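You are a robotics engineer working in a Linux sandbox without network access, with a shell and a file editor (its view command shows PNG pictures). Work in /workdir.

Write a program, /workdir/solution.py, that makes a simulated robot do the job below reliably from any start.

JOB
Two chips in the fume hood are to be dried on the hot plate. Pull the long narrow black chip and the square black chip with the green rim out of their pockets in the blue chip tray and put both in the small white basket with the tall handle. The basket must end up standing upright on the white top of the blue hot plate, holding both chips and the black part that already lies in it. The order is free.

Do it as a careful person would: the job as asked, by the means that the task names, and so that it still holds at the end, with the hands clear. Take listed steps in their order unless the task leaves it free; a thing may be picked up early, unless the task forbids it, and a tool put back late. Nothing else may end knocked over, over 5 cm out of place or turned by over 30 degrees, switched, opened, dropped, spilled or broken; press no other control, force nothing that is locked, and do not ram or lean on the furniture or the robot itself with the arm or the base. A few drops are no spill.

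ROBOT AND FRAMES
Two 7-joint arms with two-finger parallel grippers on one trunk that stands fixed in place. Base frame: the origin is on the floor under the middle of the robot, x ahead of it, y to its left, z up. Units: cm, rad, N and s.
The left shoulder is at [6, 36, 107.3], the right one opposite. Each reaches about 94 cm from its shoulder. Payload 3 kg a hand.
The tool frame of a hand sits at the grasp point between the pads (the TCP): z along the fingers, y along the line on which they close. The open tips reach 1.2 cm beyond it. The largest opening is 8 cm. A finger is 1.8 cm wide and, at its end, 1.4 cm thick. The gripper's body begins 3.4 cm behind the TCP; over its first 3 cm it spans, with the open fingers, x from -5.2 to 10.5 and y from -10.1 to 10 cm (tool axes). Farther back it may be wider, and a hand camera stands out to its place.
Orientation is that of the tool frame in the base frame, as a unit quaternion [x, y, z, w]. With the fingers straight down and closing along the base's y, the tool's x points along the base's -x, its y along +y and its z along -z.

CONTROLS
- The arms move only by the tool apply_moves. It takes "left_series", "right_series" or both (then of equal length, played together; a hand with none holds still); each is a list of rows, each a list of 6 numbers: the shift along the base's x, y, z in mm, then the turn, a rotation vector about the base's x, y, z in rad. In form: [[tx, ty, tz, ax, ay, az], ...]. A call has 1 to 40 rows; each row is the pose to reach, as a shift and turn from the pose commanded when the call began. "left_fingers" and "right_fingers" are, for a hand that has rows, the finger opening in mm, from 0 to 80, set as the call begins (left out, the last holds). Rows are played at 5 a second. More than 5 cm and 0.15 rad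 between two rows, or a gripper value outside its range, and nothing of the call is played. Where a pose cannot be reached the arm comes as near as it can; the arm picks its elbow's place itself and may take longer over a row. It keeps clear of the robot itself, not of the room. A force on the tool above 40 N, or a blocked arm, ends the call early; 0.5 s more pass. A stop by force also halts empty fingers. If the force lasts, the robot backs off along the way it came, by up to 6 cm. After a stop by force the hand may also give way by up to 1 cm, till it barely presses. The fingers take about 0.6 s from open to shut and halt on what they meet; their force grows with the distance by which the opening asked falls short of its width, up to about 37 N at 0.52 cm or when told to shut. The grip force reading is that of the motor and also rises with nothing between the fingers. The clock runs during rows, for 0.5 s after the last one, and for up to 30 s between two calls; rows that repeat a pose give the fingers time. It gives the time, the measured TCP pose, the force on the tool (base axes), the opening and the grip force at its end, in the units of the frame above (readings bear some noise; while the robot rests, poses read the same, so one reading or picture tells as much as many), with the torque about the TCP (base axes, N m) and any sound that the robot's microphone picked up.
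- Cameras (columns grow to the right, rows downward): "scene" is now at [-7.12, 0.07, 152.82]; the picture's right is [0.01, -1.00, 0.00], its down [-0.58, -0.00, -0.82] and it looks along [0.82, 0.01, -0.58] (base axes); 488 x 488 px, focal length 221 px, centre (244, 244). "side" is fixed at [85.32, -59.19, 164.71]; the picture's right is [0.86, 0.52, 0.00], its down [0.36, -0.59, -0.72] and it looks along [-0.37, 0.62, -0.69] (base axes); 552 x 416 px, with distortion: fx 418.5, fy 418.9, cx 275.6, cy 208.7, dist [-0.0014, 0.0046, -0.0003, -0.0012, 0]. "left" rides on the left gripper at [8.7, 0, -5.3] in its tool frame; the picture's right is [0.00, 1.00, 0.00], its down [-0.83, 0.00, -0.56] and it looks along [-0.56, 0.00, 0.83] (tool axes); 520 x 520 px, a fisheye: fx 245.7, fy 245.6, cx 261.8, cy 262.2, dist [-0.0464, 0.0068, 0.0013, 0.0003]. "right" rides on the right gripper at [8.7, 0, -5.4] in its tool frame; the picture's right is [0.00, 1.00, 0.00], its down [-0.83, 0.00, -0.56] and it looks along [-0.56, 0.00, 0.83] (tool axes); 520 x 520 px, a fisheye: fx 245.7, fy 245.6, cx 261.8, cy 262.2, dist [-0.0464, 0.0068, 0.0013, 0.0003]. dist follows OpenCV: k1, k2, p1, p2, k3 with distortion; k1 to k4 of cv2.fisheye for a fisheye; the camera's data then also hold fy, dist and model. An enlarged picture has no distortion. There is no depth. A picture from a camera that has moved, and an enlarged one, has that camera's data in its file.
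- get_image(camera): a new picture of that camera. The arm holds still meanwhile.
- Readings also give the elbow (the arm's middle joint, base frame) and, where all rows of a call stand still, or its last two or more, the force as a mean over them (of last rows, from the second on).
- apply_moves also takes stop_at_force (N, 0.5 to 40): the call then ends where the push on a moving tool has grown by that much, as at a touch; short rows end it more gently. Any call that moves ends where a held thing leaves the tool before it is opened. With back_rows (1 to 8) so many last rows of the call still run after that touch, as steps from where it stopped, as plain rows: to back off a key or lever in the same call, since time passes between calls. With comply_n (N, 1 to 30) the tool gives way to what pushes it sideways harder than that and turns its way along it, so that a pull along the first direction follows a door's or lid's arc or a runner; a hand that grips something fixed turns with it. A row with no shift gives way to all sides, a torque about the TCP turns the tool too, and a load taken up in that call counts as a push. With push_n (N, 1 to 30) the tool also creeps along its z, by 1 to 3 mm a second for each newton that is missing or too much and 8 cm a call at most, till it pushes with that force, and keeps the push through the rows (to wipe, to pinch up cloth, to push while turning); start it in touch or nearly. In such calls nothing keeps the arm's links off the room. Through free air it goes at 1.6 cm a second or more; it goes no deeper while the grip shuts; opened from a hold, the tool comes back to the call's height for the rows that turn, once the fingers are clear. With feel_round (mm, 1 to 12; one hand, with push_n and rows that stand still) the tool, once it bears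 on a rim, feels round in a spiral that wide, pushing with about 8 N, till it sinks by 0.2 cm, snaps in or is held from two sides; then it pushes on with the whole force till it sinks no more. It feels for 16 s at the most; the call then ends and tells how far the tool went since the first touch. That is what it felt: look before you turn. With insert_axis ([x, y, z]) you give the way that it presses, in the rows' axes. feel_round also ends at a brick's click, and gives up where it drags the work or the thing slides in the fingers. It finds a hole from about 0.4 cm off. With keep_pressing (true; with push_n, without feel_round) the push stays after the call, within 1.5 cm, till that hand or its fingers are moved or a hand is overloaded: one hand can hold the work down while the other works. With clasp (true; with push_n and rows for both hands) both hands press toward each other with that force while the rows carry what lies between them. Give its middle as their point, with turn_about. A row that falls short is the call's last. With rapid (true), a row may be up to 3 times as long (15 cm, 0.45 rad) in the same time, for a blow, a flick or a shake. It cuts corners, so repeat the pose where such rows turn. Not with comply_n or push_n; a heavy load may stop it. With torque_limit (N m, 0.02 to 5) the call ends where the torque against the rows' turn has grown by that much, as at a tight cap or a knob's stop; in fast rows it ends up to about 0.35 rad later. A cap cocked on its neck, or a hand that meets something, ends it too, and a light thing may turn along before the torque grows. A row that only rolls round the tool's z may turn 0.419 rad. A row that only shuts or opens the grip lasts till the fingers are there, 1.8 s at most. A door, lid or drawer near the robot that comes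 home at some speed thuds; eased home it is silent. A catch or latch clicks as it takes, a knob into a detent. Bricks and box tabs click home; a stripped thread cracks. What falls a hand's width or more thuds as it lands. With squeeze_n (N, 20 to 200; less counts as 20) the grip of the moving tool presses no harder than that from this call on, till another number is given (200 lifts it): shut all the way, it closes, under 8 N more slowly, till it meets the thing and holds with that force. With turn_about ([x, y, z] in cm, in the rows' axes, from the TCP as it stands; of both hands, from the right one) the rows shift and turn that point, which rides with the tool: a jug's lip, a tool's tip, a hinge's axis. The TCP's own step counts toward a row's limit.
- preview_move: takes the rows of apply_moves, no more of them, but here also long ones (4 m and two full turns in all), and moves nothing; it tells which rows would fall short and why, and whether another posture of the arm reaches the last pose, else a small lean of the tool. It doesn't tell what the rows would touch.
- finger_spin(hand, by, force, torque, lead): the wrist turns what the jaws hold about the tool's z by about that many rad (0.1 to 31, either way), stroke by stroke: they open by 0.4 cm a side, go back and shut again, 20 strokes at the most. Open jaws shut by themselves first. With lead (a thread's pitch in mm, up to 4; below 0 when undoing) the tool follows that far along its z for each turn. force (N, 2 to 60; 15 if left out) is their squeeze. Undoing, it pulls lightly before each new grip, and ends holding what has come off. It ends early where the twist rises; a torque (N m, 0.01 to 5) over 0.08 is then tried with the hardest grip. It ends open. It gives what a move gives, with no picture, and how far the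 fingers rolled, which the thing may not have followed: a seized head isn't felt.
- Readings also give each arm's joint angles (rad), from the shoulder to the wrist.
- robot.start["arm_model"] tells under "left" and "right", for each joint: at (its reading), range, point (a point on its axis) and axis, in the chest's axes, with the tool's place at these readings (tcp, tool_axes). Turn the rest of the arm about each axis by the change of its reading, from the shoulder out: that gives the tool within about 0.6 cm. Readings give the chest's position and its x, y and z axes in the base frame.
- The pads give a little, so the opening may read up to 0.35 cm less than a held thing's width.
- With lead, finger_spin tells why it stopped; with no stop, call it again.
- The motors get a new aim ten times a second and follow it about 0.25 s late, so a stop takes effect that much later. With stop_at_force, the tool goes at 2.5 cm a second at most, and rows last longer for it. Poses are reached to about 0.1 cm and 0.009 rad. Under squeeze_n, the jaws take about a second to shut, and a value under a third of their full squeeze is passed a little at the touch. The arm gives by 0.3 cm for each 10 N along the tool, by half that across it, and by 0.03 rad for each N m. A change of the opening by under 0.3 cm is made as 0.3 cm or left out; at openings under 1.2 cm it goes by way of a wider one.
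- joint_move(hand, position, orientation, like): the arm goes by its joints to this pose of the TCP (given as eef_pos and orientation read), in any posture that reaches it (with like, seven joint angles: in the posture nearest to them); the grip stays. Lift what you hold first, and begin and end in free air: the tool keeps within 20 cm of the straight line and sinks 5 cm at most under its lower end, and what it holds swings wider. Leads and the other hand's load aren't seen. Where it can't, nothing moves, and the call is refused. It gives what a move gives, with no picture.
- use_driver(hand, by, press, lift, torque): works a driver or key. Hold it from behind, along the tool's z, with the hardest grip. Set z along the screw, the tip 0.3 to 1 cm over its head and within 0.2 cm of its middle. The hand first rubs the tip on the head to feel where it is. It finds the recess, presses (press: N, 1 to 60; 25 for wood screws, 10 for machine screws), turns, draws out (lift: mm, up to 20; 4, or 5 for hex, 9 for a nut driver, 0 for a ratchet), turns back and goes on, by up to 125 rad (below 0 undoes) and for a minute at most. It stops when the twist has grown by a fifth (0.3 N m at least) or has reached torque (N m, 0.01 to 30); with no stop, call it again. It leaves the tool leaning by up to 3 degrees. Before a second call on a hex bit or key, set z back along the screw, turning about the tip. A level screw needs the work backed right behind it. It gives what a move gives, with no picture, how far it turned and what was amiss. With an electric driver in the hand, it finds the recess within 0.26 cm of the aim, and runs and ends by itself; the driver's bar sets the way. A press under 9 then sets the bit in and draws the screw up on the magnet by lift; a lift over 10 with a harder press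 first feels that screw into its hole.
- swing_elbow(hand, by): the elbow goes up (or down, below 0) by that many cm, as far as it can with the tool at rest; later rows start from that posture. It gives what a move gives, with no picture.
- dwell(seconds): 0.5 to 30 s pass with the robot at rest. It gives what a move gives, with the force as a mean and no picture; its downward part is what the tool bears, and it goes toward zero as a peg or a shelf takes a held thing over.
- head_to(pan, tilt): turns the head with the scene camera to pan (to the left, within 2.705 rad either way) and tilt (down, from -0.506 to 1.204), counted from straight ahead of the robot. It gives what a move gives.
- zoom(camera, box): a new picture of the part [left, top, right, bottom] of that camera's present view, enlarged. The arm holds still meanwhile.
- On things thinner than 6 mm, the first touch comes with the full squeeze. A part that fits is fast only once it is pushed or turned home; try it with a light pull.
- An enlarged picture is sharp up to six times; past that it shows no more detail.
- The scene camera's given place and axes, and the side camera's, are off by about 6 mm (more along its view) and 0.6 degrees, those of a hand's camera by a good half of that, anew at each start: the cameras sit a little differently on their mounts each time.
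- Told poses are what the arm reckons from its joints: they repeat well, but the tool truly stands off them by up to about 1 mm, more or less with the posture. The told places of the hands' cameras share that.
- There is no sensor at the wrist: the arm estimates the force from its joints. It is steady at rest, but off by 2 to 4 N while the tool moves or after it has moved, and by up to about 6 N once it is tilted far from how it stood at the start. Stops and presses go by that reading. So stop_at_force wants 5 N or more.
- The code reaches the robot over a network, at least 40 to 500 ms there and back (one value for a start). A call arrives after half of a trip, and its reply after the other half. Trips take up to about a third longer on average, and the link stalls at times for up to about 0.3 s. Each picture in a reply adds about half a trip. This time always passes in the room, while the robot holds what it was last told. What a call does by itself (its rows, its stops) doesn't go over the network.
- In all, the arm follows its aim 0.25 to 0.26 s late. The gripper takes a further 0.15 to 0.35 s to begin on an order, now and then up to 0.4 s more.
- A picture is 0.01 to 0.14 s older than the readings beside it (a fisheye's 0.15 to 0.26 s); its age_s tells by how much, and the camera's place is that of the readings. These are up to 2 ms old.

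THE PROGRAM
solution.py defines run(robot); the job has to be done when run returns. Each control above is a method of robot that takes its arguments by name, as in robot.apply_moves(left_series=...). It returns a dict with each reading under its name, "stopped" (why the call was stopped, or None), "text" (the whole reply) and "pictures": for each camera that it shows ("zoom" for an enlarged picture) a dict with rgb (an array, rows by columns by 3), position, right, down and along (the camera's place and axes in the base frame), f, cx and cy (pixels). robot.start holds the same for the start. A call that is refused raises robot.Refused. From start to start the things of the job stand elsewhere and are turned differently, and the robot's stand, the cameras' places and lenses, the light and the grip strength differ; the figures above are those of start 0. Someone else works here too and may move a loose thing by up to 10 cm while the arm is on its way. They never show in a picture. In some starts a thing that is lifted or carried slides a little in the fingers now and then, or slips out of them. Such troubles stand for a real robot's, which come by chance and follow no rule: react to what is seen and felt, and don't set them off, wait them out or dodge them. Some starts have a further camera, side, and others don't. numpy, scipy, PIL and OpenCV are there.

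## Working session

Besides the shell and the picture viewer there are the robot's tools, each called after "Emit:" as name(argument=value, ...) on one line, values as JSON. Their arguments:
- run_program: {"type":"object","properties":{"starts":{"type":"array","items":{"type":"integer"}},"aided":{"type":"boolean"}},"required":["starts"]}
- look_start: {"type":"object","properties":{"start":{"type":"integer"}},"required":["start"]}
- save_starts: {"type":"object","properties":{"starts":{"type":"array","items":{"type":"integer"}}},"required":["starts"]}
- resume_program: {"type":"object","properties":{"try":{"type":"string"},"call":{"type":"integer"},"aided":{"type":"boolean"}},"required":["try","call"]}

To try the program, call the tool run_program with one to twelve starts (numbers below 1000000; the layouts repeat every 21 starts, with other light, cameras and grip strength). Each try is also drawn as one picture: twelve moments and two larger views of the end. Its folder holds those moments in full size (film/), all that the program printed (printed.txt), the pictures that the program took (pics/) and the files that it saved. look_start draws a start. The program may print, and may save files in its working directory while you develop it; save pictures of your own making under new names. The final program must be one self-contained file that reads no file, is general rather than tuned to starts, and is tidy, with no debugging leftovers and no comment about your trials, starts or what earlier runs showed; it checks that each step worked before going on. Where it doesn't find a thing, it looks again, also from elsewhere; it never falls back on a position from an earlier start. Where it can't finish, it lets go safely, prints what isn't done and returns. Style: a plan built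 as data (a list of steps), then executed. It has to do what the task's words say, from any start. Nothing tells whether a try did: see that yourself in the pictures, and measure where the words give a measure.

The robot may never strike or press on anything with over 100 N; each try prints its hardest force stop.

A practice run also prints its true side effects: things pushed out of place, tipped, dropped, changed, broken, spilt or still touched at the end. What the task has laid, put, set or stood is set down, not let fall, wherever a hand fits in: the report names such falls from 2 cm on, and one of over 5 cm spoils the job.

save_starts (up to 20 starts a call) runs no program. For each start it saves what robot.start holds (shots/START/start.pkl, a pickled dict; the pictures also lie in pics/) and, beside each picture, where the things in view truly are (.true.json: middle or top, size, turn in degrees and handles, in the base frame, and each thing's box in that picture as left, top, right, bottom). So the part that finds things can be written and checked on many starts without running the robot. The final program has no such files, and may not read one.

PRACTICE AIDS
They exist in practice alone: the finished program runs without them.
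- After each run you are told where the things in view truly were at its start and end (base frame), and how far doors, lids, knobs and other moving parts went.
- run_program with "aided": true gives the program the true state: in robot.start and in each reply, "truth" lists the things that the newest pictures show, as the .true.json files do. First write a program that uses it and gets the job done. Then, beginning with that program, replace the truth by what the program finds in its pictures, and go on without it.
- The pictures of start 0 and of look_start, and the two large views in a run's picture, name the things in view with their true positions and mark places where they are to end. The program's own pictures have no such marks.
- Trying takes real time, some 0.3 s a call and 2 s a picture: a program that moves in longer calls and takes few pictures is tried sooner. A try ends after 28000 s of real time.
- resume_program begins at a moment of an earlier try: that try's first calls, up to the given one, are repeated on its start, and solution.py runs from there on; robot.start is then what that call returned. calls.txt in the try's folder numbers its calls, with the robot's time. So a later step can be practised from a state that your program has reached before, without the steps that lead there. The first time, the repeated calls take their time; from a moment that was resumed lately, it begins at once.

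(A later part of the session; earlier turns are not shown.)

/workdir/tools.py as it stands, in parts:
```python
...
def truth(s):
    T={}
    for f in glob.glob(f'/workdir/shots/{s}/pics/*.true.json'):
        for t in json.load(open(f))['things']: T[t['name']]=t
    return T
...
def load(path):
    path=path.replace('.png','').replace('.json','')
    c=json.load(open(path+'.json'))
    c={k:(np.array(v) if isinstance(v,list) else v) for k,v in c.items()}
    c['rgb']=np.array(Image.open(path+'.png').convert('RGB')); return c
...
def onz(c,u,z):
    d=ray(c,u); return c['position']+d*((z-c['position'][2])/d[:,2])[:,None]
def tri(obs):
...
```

View /workdir/pics/s1.png

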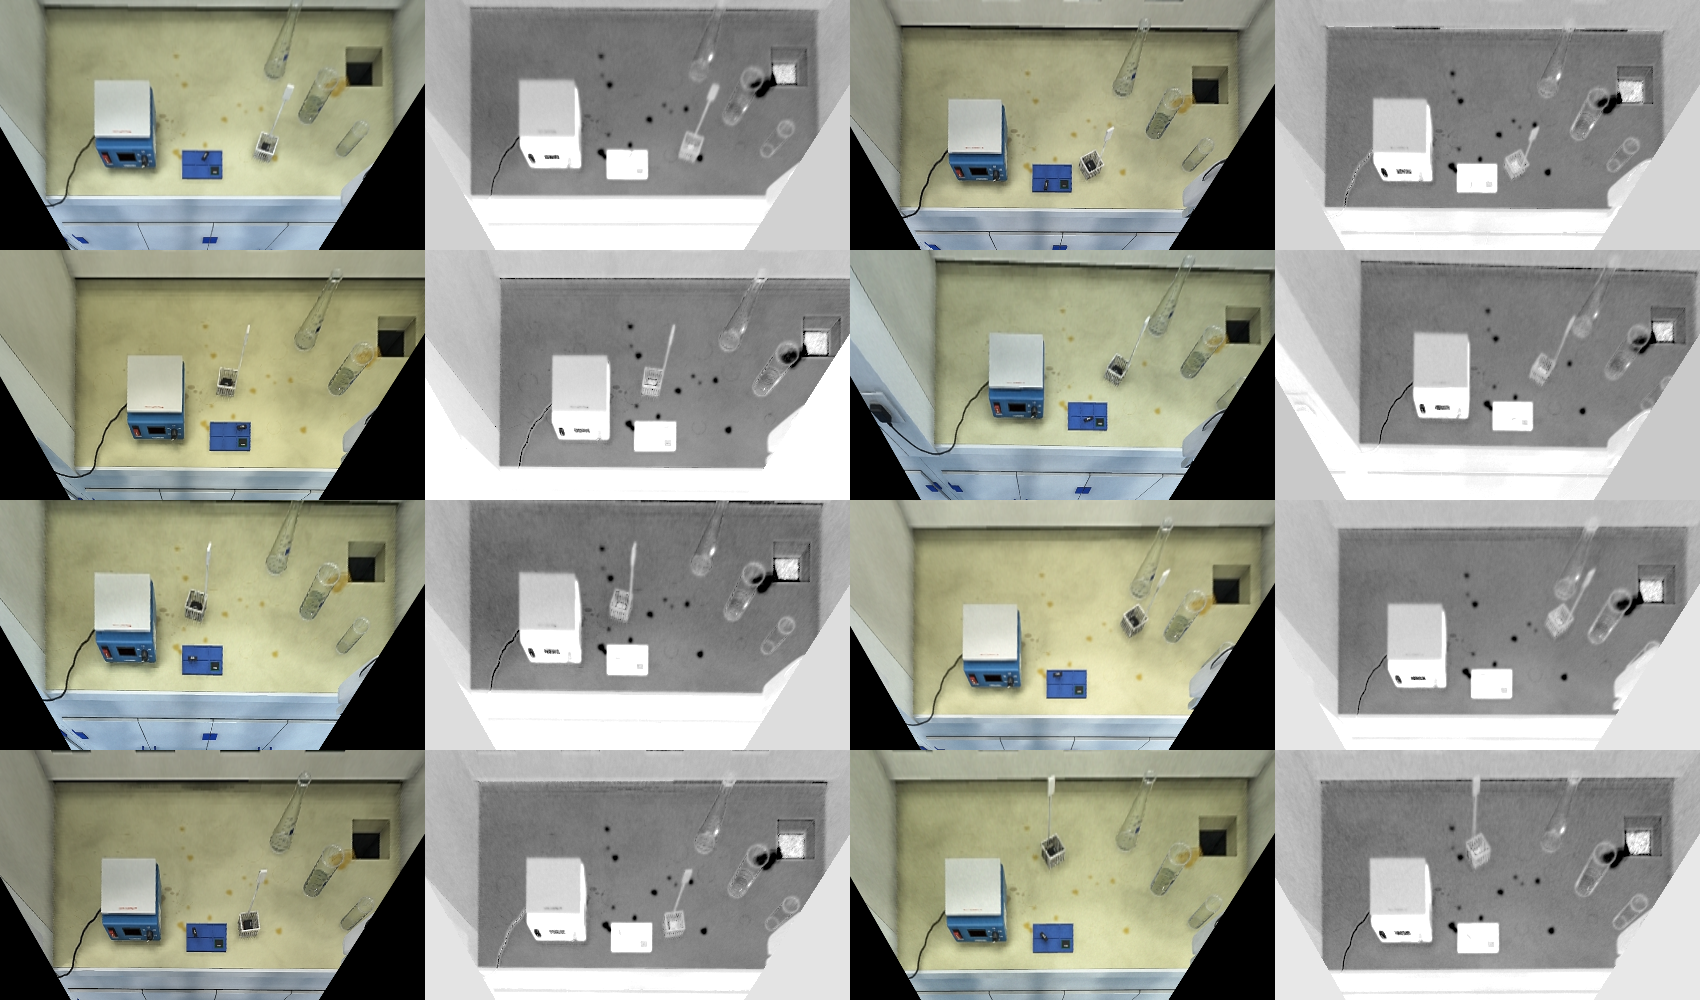

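```bash
cd /workdir && cat > src/a_head.py <<'EOF'
"""Put the two chips into the dipping basket and stand the basket on the hot plate.

The basket is first stood where a hand can reach into it past its handle, then the
chips are laid in, and then it is carried onto the plate.  The head camera finds the
things, and a hand's camera measures each of them again just before it is touched.

Lengths are in cm and angles in degrees.  A thing's stand is (x, y, z, yaw), with z at
its underside; the basket's yaw points at its handle.  A hand's pose is (x, y, z,
heading, tilt): with tilt 0 the fingers point straight down and close across the
heading, and a tilt swings their tips towards the heading.
"""
import itertools
from dataclasses import dataclass, field, replace
from typing import Callable

import cv2
import numpy as np
from scipy import ndimage
from scipy.spatial.transform import Rotation

HANDS = ("left", "right")
BASKET, SQUARE, LONG, PLATE = "basket", "square chip", "long chip", "hot plate"

BENCH_Z = 87.5
PLATE_Z = 97.0
SASH_Z = 142.0
POCKET_Z = BENCH_Z + 0.4
RIM_HEIGHT = 3.95
TAB = np.array([3.25, 0.0, 14.3])      # where the basket's handle is gripped
TIP = 1.2                              # the finger tips lie this far beyond the TCP

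UP = np.array([0.0, 0.0, 1.0])
FINGERS_DOWN = np.diag([-1.0, 1.0, -1.0])


class Setback(Exception):
    """A step went wrong in a way that calls for a new look and a new attempt."""


# ---------------------------------------------------------------- geometry

def turn(axis, angle):
    """Rotation matrices about unit axes (..., 3) by angles (...) in rad."""
    axis, angle = np.asarray(axis, float), np.asarray(angle, float)[..., None, None]
    cross = np.cross(np.eye(3), axis[..., None, :])
    return np.eye(3) + np.sin(angle) * cross + (1 - np.cos(angle)) * cross @ cross


def yawed(degrees):
    return turn(UP, np.radians(degrees))


def wrap(degrees, period=360.0):
    return (degrees + period / 2) % period - period / 2


def apart(a, b):
    """The distance of two points or stands, seen from above."""
    return float(np.hypot(a[0] - b[0], a[1] - b[1]))


def placed(stands, points):
    """Points (m, 3) of a thing in the base frame, for stands (..., 4)."""
    stands = np.asarray(stands, float)
    return stands[..., None, :3] + np.asarray(points, float) @ yawed(-stands[..., 3])


def corners(low, high):
    return np.array(list(itertools.product(*zip(low, high))), float)


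def tool_axes(pose):
    pose = np.asarray(pose, float)
    return yawed(pose[..., 3]) @ turn([0, -1, 0], np.radians(pose[..., 4])) @ FINGERS_DOWN


def make_pose(point, heading, tilt=0.0, tool_point=(0, 0, 0)):
    """The pose that brings tool_point (tool axes) to point."""
    pose = np.array([*point[:3], heading, tilt], float)
    pose[:3] -= tool_axes(pose) @ np.asarray(tool_point, float)
    return pose


def shifted(pose, up=0.0, back=0.0, ahead=0.0):
    """The pose raised, drawn back along the fingers, and moved along its heading."""
    heading, tilt = np.radians(pose[3:])
    ahead, up = ahead - back * np.sin(tilt), up + back * np.cos(tilt)
    return pose + np.array([ahead * np.cos(heading), ahead * np.sin(heading), up, 0, 0])


def at_height(pose, z):
    return shifted(pose, up=z - pose[2])


def box_distance(points, low, high):
    """Signed distance of points (..., 3) from an axis-aligned box."""
    over = np.maximum(np.subtract(low, points), np.subtract(points, high))
    return np.linalg.norm(np.maximum(over, 0), axis=-1) + np.minimum(over.max(-1), 0)
EOF
cat > src/d_vision.py <<'EOF'


# ---------------------------------------------------------------- pictures

def ramp(values, zero, one):
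    return np.clip((values - zero) / (one - zero), 0, 1)


def grid(low, high, step, z):
    """Points (rows along x, columns along y, 3) of a level rectangle."""
    x, y = np.meshgrid(np.arange(low[0], high[0], step), np.arange(low[1], high[1], step), indexing="ij")
    return np.stack([x, y, np.full_like(x, z)], -1)


class View:
    """A picture that is read at points in space, in colours relative to the bench's."""

    def __init__(self, picture, shift=(0, 0, 0)):
        self.picture = picture
        self.rgb = np.asarray(picture["rgb"], np.float32)
        self.position = np.array(picture["position"], float) + shift
        self.axes = np.array([picture["right"], picture["down"], picture["along"]], float)
        self.shown = np.ones(self.rgb.shape[:2], np.uint8)
        if picture.get("model") == "fisheye":
            rows, columns = np.indices(self.shown.shape)
            self.shown[np.hypot(columns - picture["cx"], rows - picture["cy"]) > 0.47 * len(rows)] = 0
        self.bench_colour, self.features = None, {}

    def project(self, points):
        camera = self.picture
        local = (np.asarray(points, float) - self.position) @ self.axes.T
        depth = np.maximum(local[..., 2], 1e-3)
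        if camera.get("model") == "fisheye":
            radius = np.maximum(np.hypot(local[..., 0], local[..., 1]), 1e-6)
            angle = np.arctan2(radius, depth)
            scale = angle * np.polyval([*camera["dist"][::-1], 1], angle ** 2) / radius
        else:
            scale = 1 / depth
        focal = np.array([camera["f"], camera.get("fy", camera["f"])])
        return local[..., :2] * scale[..., None] * focal + [camera["cx"], camera["cy"]]

    def sample(self, image, points):
        """The image's values at points (n, m, 3); NaN where it shows nothing of them."""
        pixels = np.clip(self.project(points), -9, 9999).astype(np.float32)
        return cv2.remap(image, pixels, None, cv2.INTER_LINEAR, borderValue=(np.nan,) * 4)

    def read(self, feature, points):
        return self.sample(self.features[feature], points)

    def hide(self, points, border=2):
        """Blanks the convex thing with these corners."""
        hull = cv2.convexHull(np.clip(self.project(points), -9999, 9999).astype(np.int32))
        cv2.fillConvexPoly(self.shown, hull, 0)
        cv2.polylines(self.shown, [hull], True, 0, 2 * border + 1)

    def balance(self, low, high):
        """Takes the bench's colour from this part of it, and works out the features."""
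        shown = np.where(self.shown[..., None] > 0, self.rgb, np.float32(np.nan))
        colours = self.sample(shown, grid(low, high, 0.5, BENCH_Z)).reshape(-1, 3)
        colours = colours[np.isfinite(colours[:, 0]) & (np.nan_to_num(colours[:, 1]) > 70)]
        if len(colours) < 200:
            raise Setback("the picture shows too little of the bench")
        tint = colours[:, 2] / (colours[:, 0] + colours[:, 1])
        self.bench_colour = np.median(colours[tint < np.percentile(tint, 20) * 1.06], 0)
        red, green, blue = np.moveaxis(np.log((shown + 8) / (self.bench_colour + 8)), 2, 0)
        bluish = cv2.GaussianBlur(blue - (red + green) / 2, (0, 0), 0.7)
        self.features = {
            "bluish": bluish,
            "light": ramp(blue, -0.3, 0.6),
            "dark": ramp(np.maximum(red, blue), -0.4, -1.0),
            "green": ramp(cv2.GaussianBlur(green - np.maximum(red, blue), (0, 0), 0.7), 0.0, 0.25),
            "white": ramp(bluish, 0.06, 0.13) * ramp(bluish, 0.7, 0.5) * ramp(red, -0.7, -0.4),
        }
        return self


# ---------------------------------------------------------------- finding things

def outline(length, width, z):
    """Points round a level rectangle."""
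    spacing = (length + width) / 24
    xs = np.linspace(-length / 2, length / 2, round(length / spacing) + 1)
    ys = np.linspace(-width / 2, width / 2, round(width / spacing) + 1)
    return np.array([(x, y, z) for x in xs for y in ys if x in (xs[0], xs[-1]) or y in (ys[0], ys[-1])])


def outlines(length, width, z, offsets):
    return np.concatenate([outline(length + 2 * offset, width + 2 * offset, z) for offset in offsets])


@dataclass
class Shape:
    """How a thing looks: each part adds the weighted mean of a feature at its points."""
    parts: list
    period: float
    step: float
    certain: float

    def score(self, view, stands):
        total = np.zeros(len(stands))
        for feature, weight, points in self.parts:
            values = view.read(feature, placed(stands, points))
            seen = np.isfinite(values)
            total += weight * np.nansum(values, 1) / np.maximum(seen.sum(1), 1)
            total -= np.maximum(0.7 - seen.mean(1), 0) * 3
        return total

    def refine(self, view, stand):
        moves = np.array(list(itertools.product((-1, 0, 1), (-1, 0, 1), (0,), (-1, 0, 1))))
        for size in (1, 1, 1, 0.5, 0.5, 0.25, 0.25, 0.12):
            stands = stand + moves * size * [self.step, self.step, 0, 3]
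            scores = self.score(view, stands)
            stand = stands[scores.argmax()]
        return scores.max(), stand

    def search(self, view, low, high, z, count=3):
        """The best (score, stand) on the level z within a rectangle, best first."""
        reach = max(np.linalg.norm(points[:, :2], axis=1).max() for _, _, points in self.parts)
        pad = int(reach / self.step) + 1
        floor = grid(np.subtract(low[:2], pad * self.step), np.add(high[:2], pad * self.step), self.step, z)
        yaws = np.arange(0, self.period, 7.5)
        maps = np.zeros((len(yaws), *floor.shape[:2]), np.float32)
        for feature, level in {(feature, points[0, 2]) for feature, _, points in self.parts}:
            plane = view.read(feature, floor + level * UP)
            plane = cv2.GaussianBlur(np.nan_to_num(plane), (0, 0), 0.8)
            for total, yaw in zip(maps, yaws):
                kernel = np.zeros((2 * pad + 1, 2 * pad + 1), np.float32)
                for _, weight, points in (p for p in self.parts if (p[0], p[2][0, 2]) == (feature, level)):
                    cells = np.round(points @ yawed(-yaw) / self.step).astype(int) + pad
                    np.add.at(kernel, (cells[:, 0], cells[:, 1]), weight / len(points))
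                total += cv2.filter2D(plane, -1, kernel)
        floor, maps = floor[pad:-pad, pad:-pad], maps[:, pad:-pad, pad:-pad]
        best, found = maps.max(0), []
        for _ in range(count):
            i, j = np.unravel_index(best.argmax(), best.shape)
            found.append(self.refine(view, np.array([*floor[i, j], yaws[maps[:, i, j].argmax()]])))
            best[np.linalg.norm(floor - floor[i, j], axis=2) < reach] = -9
        return sorted(found, key=lambda entry: -entry[0])


SHAPES = {
    PLATE: Shape([("white", 1, outlines(17.6, 17.6, 0, (-0.4, -1.0, -2.5))),
                  ("white", -1, outlines(17.6, 17.6, 0, (0.4, 1.0)))], 90, 0.4, 0.6),
    BASKET: Shape([("light", 1, outline(6.6, 6.6, RIM_HEIGHT)),
                   ("light", -1, outlines(6.6, 6.6, RIM_HEIGHT, (-0.45, 0.45))),
                   ("white", 0.2, outline(6.6, 6.6, RIM_HEIGHT)),
                   ("dark", 0.2, outlines(2.4, 2.4, 2.0, (0, -0.6)))], 90, 0.2, 0.3),
    SQUARE: Shape([("dark", 1, outlines(3.5, 3.5, 0.2, (-0.15, -0.4, -0.9))),
                   ("dark", -1, outlines(3.5, 3.5, 0.2, (0.15, 0.4))),
                   ("green", 0.5, outline(3.2, 3.2, 0.2))], 90, 0.15, 0.8),
    LONG: Shape([("dark", 1, outlines(3.7, 1.4, 0.55, (-0.1, -0.3, -0.5))),
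                 ("dark", -1, outlines(3.7, 1.4, 0.55, (0.2, 0.45, 0.7)))], 180, 0.15, 0.5),
}


def handle_side(view, stand):
    """The basket's stand with its yaw at the side over which the handle shows."""
    stands = stand + np.outer([0, 90, 180, 270], [0, 0, 0, 1])
    stick = placed(stands, [(TAB[0], 0, z) for z in np.arange(5.0, 15.1, 0.5)])
    across = np.cross(stick - view.position, UP)
    across *= np.where(stick[..., 2:] - stand[2] > 12.2, 1.7, 0.8) / np.linalg.norm(across, axis=2, keepdims=True)
    contrast = 0
    for feature, weight in (("bluish", 2), ("light", 1)):
        middle, left, right = (view.read(feature, stick + side * across) for side in (0, 1, -1))
        ridge = np.maximum(np.minimum(middle - left, middle - right), np.minimum(left - middle, right - middle) / 2)
        contrast = contrast + weight * np.nan_to_num(np.clip(ridge, 0, 0.2)).mean(1)
    stands[:, 3] = wrap(stands[:, 3])
    return contrast, stands[contrast.argmax()]
EOF
cat > dev/t2.py <<'EOF'
import sys,time; sys.path.insert(0,'/workdir')
from tools import *
exec(open('src/a_head.py').read()+open('src/d_vision.py').read())
np.set_printoptions(precision=2,suppress=True,linewidth=200)
N={BASKET:'dipping basket',SQUARE:'ball grid chip',LONG:'long chip',PLATE:'blue hot plate top'}
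for d in sorted(glob.glob('runs/009_*')):
    T=json.load(open(d+'/truth.json')); z=sorted(glob.glob(d+'/pics/*_zoom.png')); P=np.array(T[N[PLATE]]['top'])
    v=View(load(z[0])).balance((55,-40),(100,30))
    print(d)
    for name,zz,close in ((PLATE,PLATE_Z,1),(BASKET,BENCH_Z,3),(SQUARE,POCKET_Z,4),(LONG,POCKET_Z,4)):
        t=T[N[name]]; c=np.array(t.get('centre',t.get('top'))); t0=time.time()
        r=SHAPES[name].search(v,(P[0]-22,-62),(100,P[1]+30),zz,4); dt=time.time()-t0
        w=View(load(z[close])).balance(c[:2]-25,c[:2]+25)
        r2=SHAPES[name].search(w,c[:2]-6,c[:2]+6,zz,2)
        ex=''
        if name==BASKET: con,st=handle_side(w,r2[0][1]); ex=(con,round(wrap(st[3]-t['yaw'])))
        print('  %-11s %.1fs'%(name,dt),' '.join('%.2f%s'%(s,'*' if apart(x,c)<4 else ' ') for s,x in r),'| close',' '.join('%.2f'%s for s,x in r2),r2[0][1][:2]-c[:2],round(wrap(r2[0][1][3]-t['yaw'],SHAPES[name].period)),ex)
EOF
python3 dev/t2.py
```

```text
runs/009_start21
  hot plate   0.1s 0.52* 0.19  0.19  0.15  | close 0.52 0.16 [-0.55  0.95] -2 
  basket      0.4s 0.65* 0.33  0.31  0.27  | close 0.95 0.21 [-2.5  0.7] 1 (array([0.06, 0.01, 0.04, 0.6 ], dtype=float32), 1)
  square chip 0.3s 0.60  0.57  0.52  0.50* | close 1.19 0.45 [-1.39  0.24] 0 
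  long chip   0.3s 0.61  0.60  0.60  0.55  | close 0.69 0.66 [-1.16  0.37] 4 
runs/009_start22
  hot plate   0.1s 0.73* 0.27  0.21  0.19  | close 0.81 0.21 [-2.7  -0.55] 0 
  basket      0.4s 0.77* 0.39  0.37  0.31  | close 0.91 0.19 [-2.85  1.15] 1 (array([0.02, 0.05, 0.36, 0.22], dtype=float32), 1)
  square chip 0.3s 0.74  0.68* 0.62  0.60  | close 1.09 0.21 [-1.8   0.47] 0 
  long chip   0.3s 0.66  0.63  0.61  0.58  | close 0.77 0.66 [-1.26  0.21] -1 
runs/009_start23
  hot plate   0.1s 0.56* 0.25  0.20  -1.38  | close 0.64 0.10 [-0.75 -0.45] 0 
  basket      0.4s 0.66* 0.39  0.36  0.32  | close 0.92 0.28 [-0.9  -0.58] -1 (array([0.08, 0.01, 0.53, 0.01], dtype=float32), -1)
  square chip 0.4s 0.62* 0.59  0.57  0.50  | close 1.20 0.51 [-0.04 -0.79] 0 
  long chip   0.4s 0.63  0.59  0.58* 0.57  | close 0.70 0.69 [ 0.3  -0.94] -6 
runs/009_start24
  hot plate   0.1s 0.69* 0.21  0.14  0.13  | close 0.74 0.18 [-1.95  0.25] -1 
  basket      0.4s 0.49  0.42  0.31  0.31  | close 0.73 0.20 [-4.03  2.15] 0 (array([0.01, 0.02, 0.4 , 0.  ], dtype=float32), 0)
  square chip 0.3s 0.72  0.64  0.53* 0.49  | close 1.08 0.51 [-2.06  1.37] -1 
  long chip   0.3s 0.66  0.59  0.59* 0.57  | close 0.72 0.67 [-1.73  1.29] -2 
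runs/009_start25
  hot plate   0.1s 0.51* 0.22  0.21  0.18  | close 0.52 0.11 [2.   0.85] 0 
  basket      0.4s 0.56* 0.36  0.34  0.29  | close 0.92 0.19 [-0.42  0.15] 0 (array([0.01, 0.03, 0.5 , 0.01], dtype=float32), 0)
  square chip 0.3s 0.60  0.58* 0.58  0.46  | close 1.24 0.11 [0.34 0.19] -1 
  long chip   0.3s 0.63  0.63  0.63  0.58  | close 0.71 0.20 [1.11 0.21] 1 
runs/009_start26
  hot plate   0.1s 0.60* 0.27  0.21  0.20  | close 0.65 0.11 [-0.25 -0.35] 0 
  basket      0.4s 0.54* 0.32  0.30  0.28  | close 0.91 0.22 [-0.15  0.  ] 0 (array([0.07, 0.07, 0.46, 0.01], dtype=float32), 0)
  square chip 0.4s 0.55  0.55  0.52  0.51* | close 1.20 0.13 [ 1.03 -0.41] 0 
  long chip   0.4s 0.62  0.58  0.55  0.54  | close 0.68 0.21 [ 1.39 -0.49] 9 
runs/009_start27
  hot plate   0.1s 0.60* 0.23  0.23  0.19  | close 0.63 0.15 [-1.7 -2. ] -1 
  basket      0.4s 0.93* 0.41  0.39  0.34  | close 1.01 0.26 [-1.6  -0.93] 0 (array([0.45, 0.02, 0.07, 0.01], dtype=float32), 0)
  square chip 0.4s 0.72  0.60* 0.59  0.56  | close 1.17 0.10 [-0.47 -1.35] 0 
  long chip   0.4s 0.63  0.60  0.59  0.59  | close 0.85 0.36 [-0.24 -1.44] 0 
runs/009_start28
  hot plate   0.1s 0.52* 0.26  0.25  0.19  | close 0.55 0.13 [-0.15  0.4 ] 1 
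  basket      0.4s 0.52* 0.33  0.31  0.29  | close 0.97 0.24 [-1.75  0.23] 0 (array([0.52, 0.03, 0.05, 0.01], dtype=float32), 0)
  square chip 0.4s 0.57  0.57  0.56  0.52* | close 1.21 0.12 [-0.66 -0.11] 1 
  long chip   0.4s 0.59  0.58  0.58  0.58  | close 0.71 0.31 [-0.34 -0.09] -1 
runs/009_start29
  hot plate   0.1s 0.58* 0.26  0.20  0.19  | close 0.64 0.10 [-0.95  0.05] 0 
  basket      0.4s 0.68* 0.36  0.35  0.29  | close 0.96 0.24 [-1.25  0.3 ] 0 (array([0.01, 0.03, 0.02, 0.6 ], dtype=float32), 0)
  square chip 0.4s 0.63  0.54  0.51  0.48* | close 1.16 0.43 [0.15 0.09] 0 
  long chip   0.4s 0.62  0.56  0.53  0.53  | close 0.84 0.67 [ 0.41 -0.09] 2 
runs/009_start30
  hot plate   0.1s 0.52* 0.29  0.20  0.18  | close 0.53 0.10 [2.2  0.85] 1 
  basket      0.4s 0.63* 0.32  0.29  0.27  | close 0.90 0.16 [0.35 0.1 ] 0 (array([0.03, 0.04, 0.33, 0.01], dtype=float32), 0)
  square chip 0.4s 0.65* 0.64  0.58  0.56  | close 1.19 0.38 [ 0.96 -0.06] 0 
  long chip   0.3s 0.68  0.62* 0.62  0.62  | close 0.68 0.64 [ 0.99 -0.15] -3 
runs/009_start31
  hot plate   0.0s 0.62* 0.17  0.13  0.11  | close 0.77 0.20 [-4.1  0.5] 0 
  basket      0.2s 0.50  0.31  0.31  0.26  | close 0.83 0.20 [-4.02  2.2 ] 0 (array([0.01, 0.36, 0.01, 0.  ], dtype=float32), 0)
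  square chip 0.3s 0.55  0.55  0.54  0.46  | close 1.03 0.20 [-2.79  1.29] 0 
  long chip   0.3s 0.62  0.61  0.58  0.52  | close 0.73 0.29 [-2.72  1.12] 0 
```

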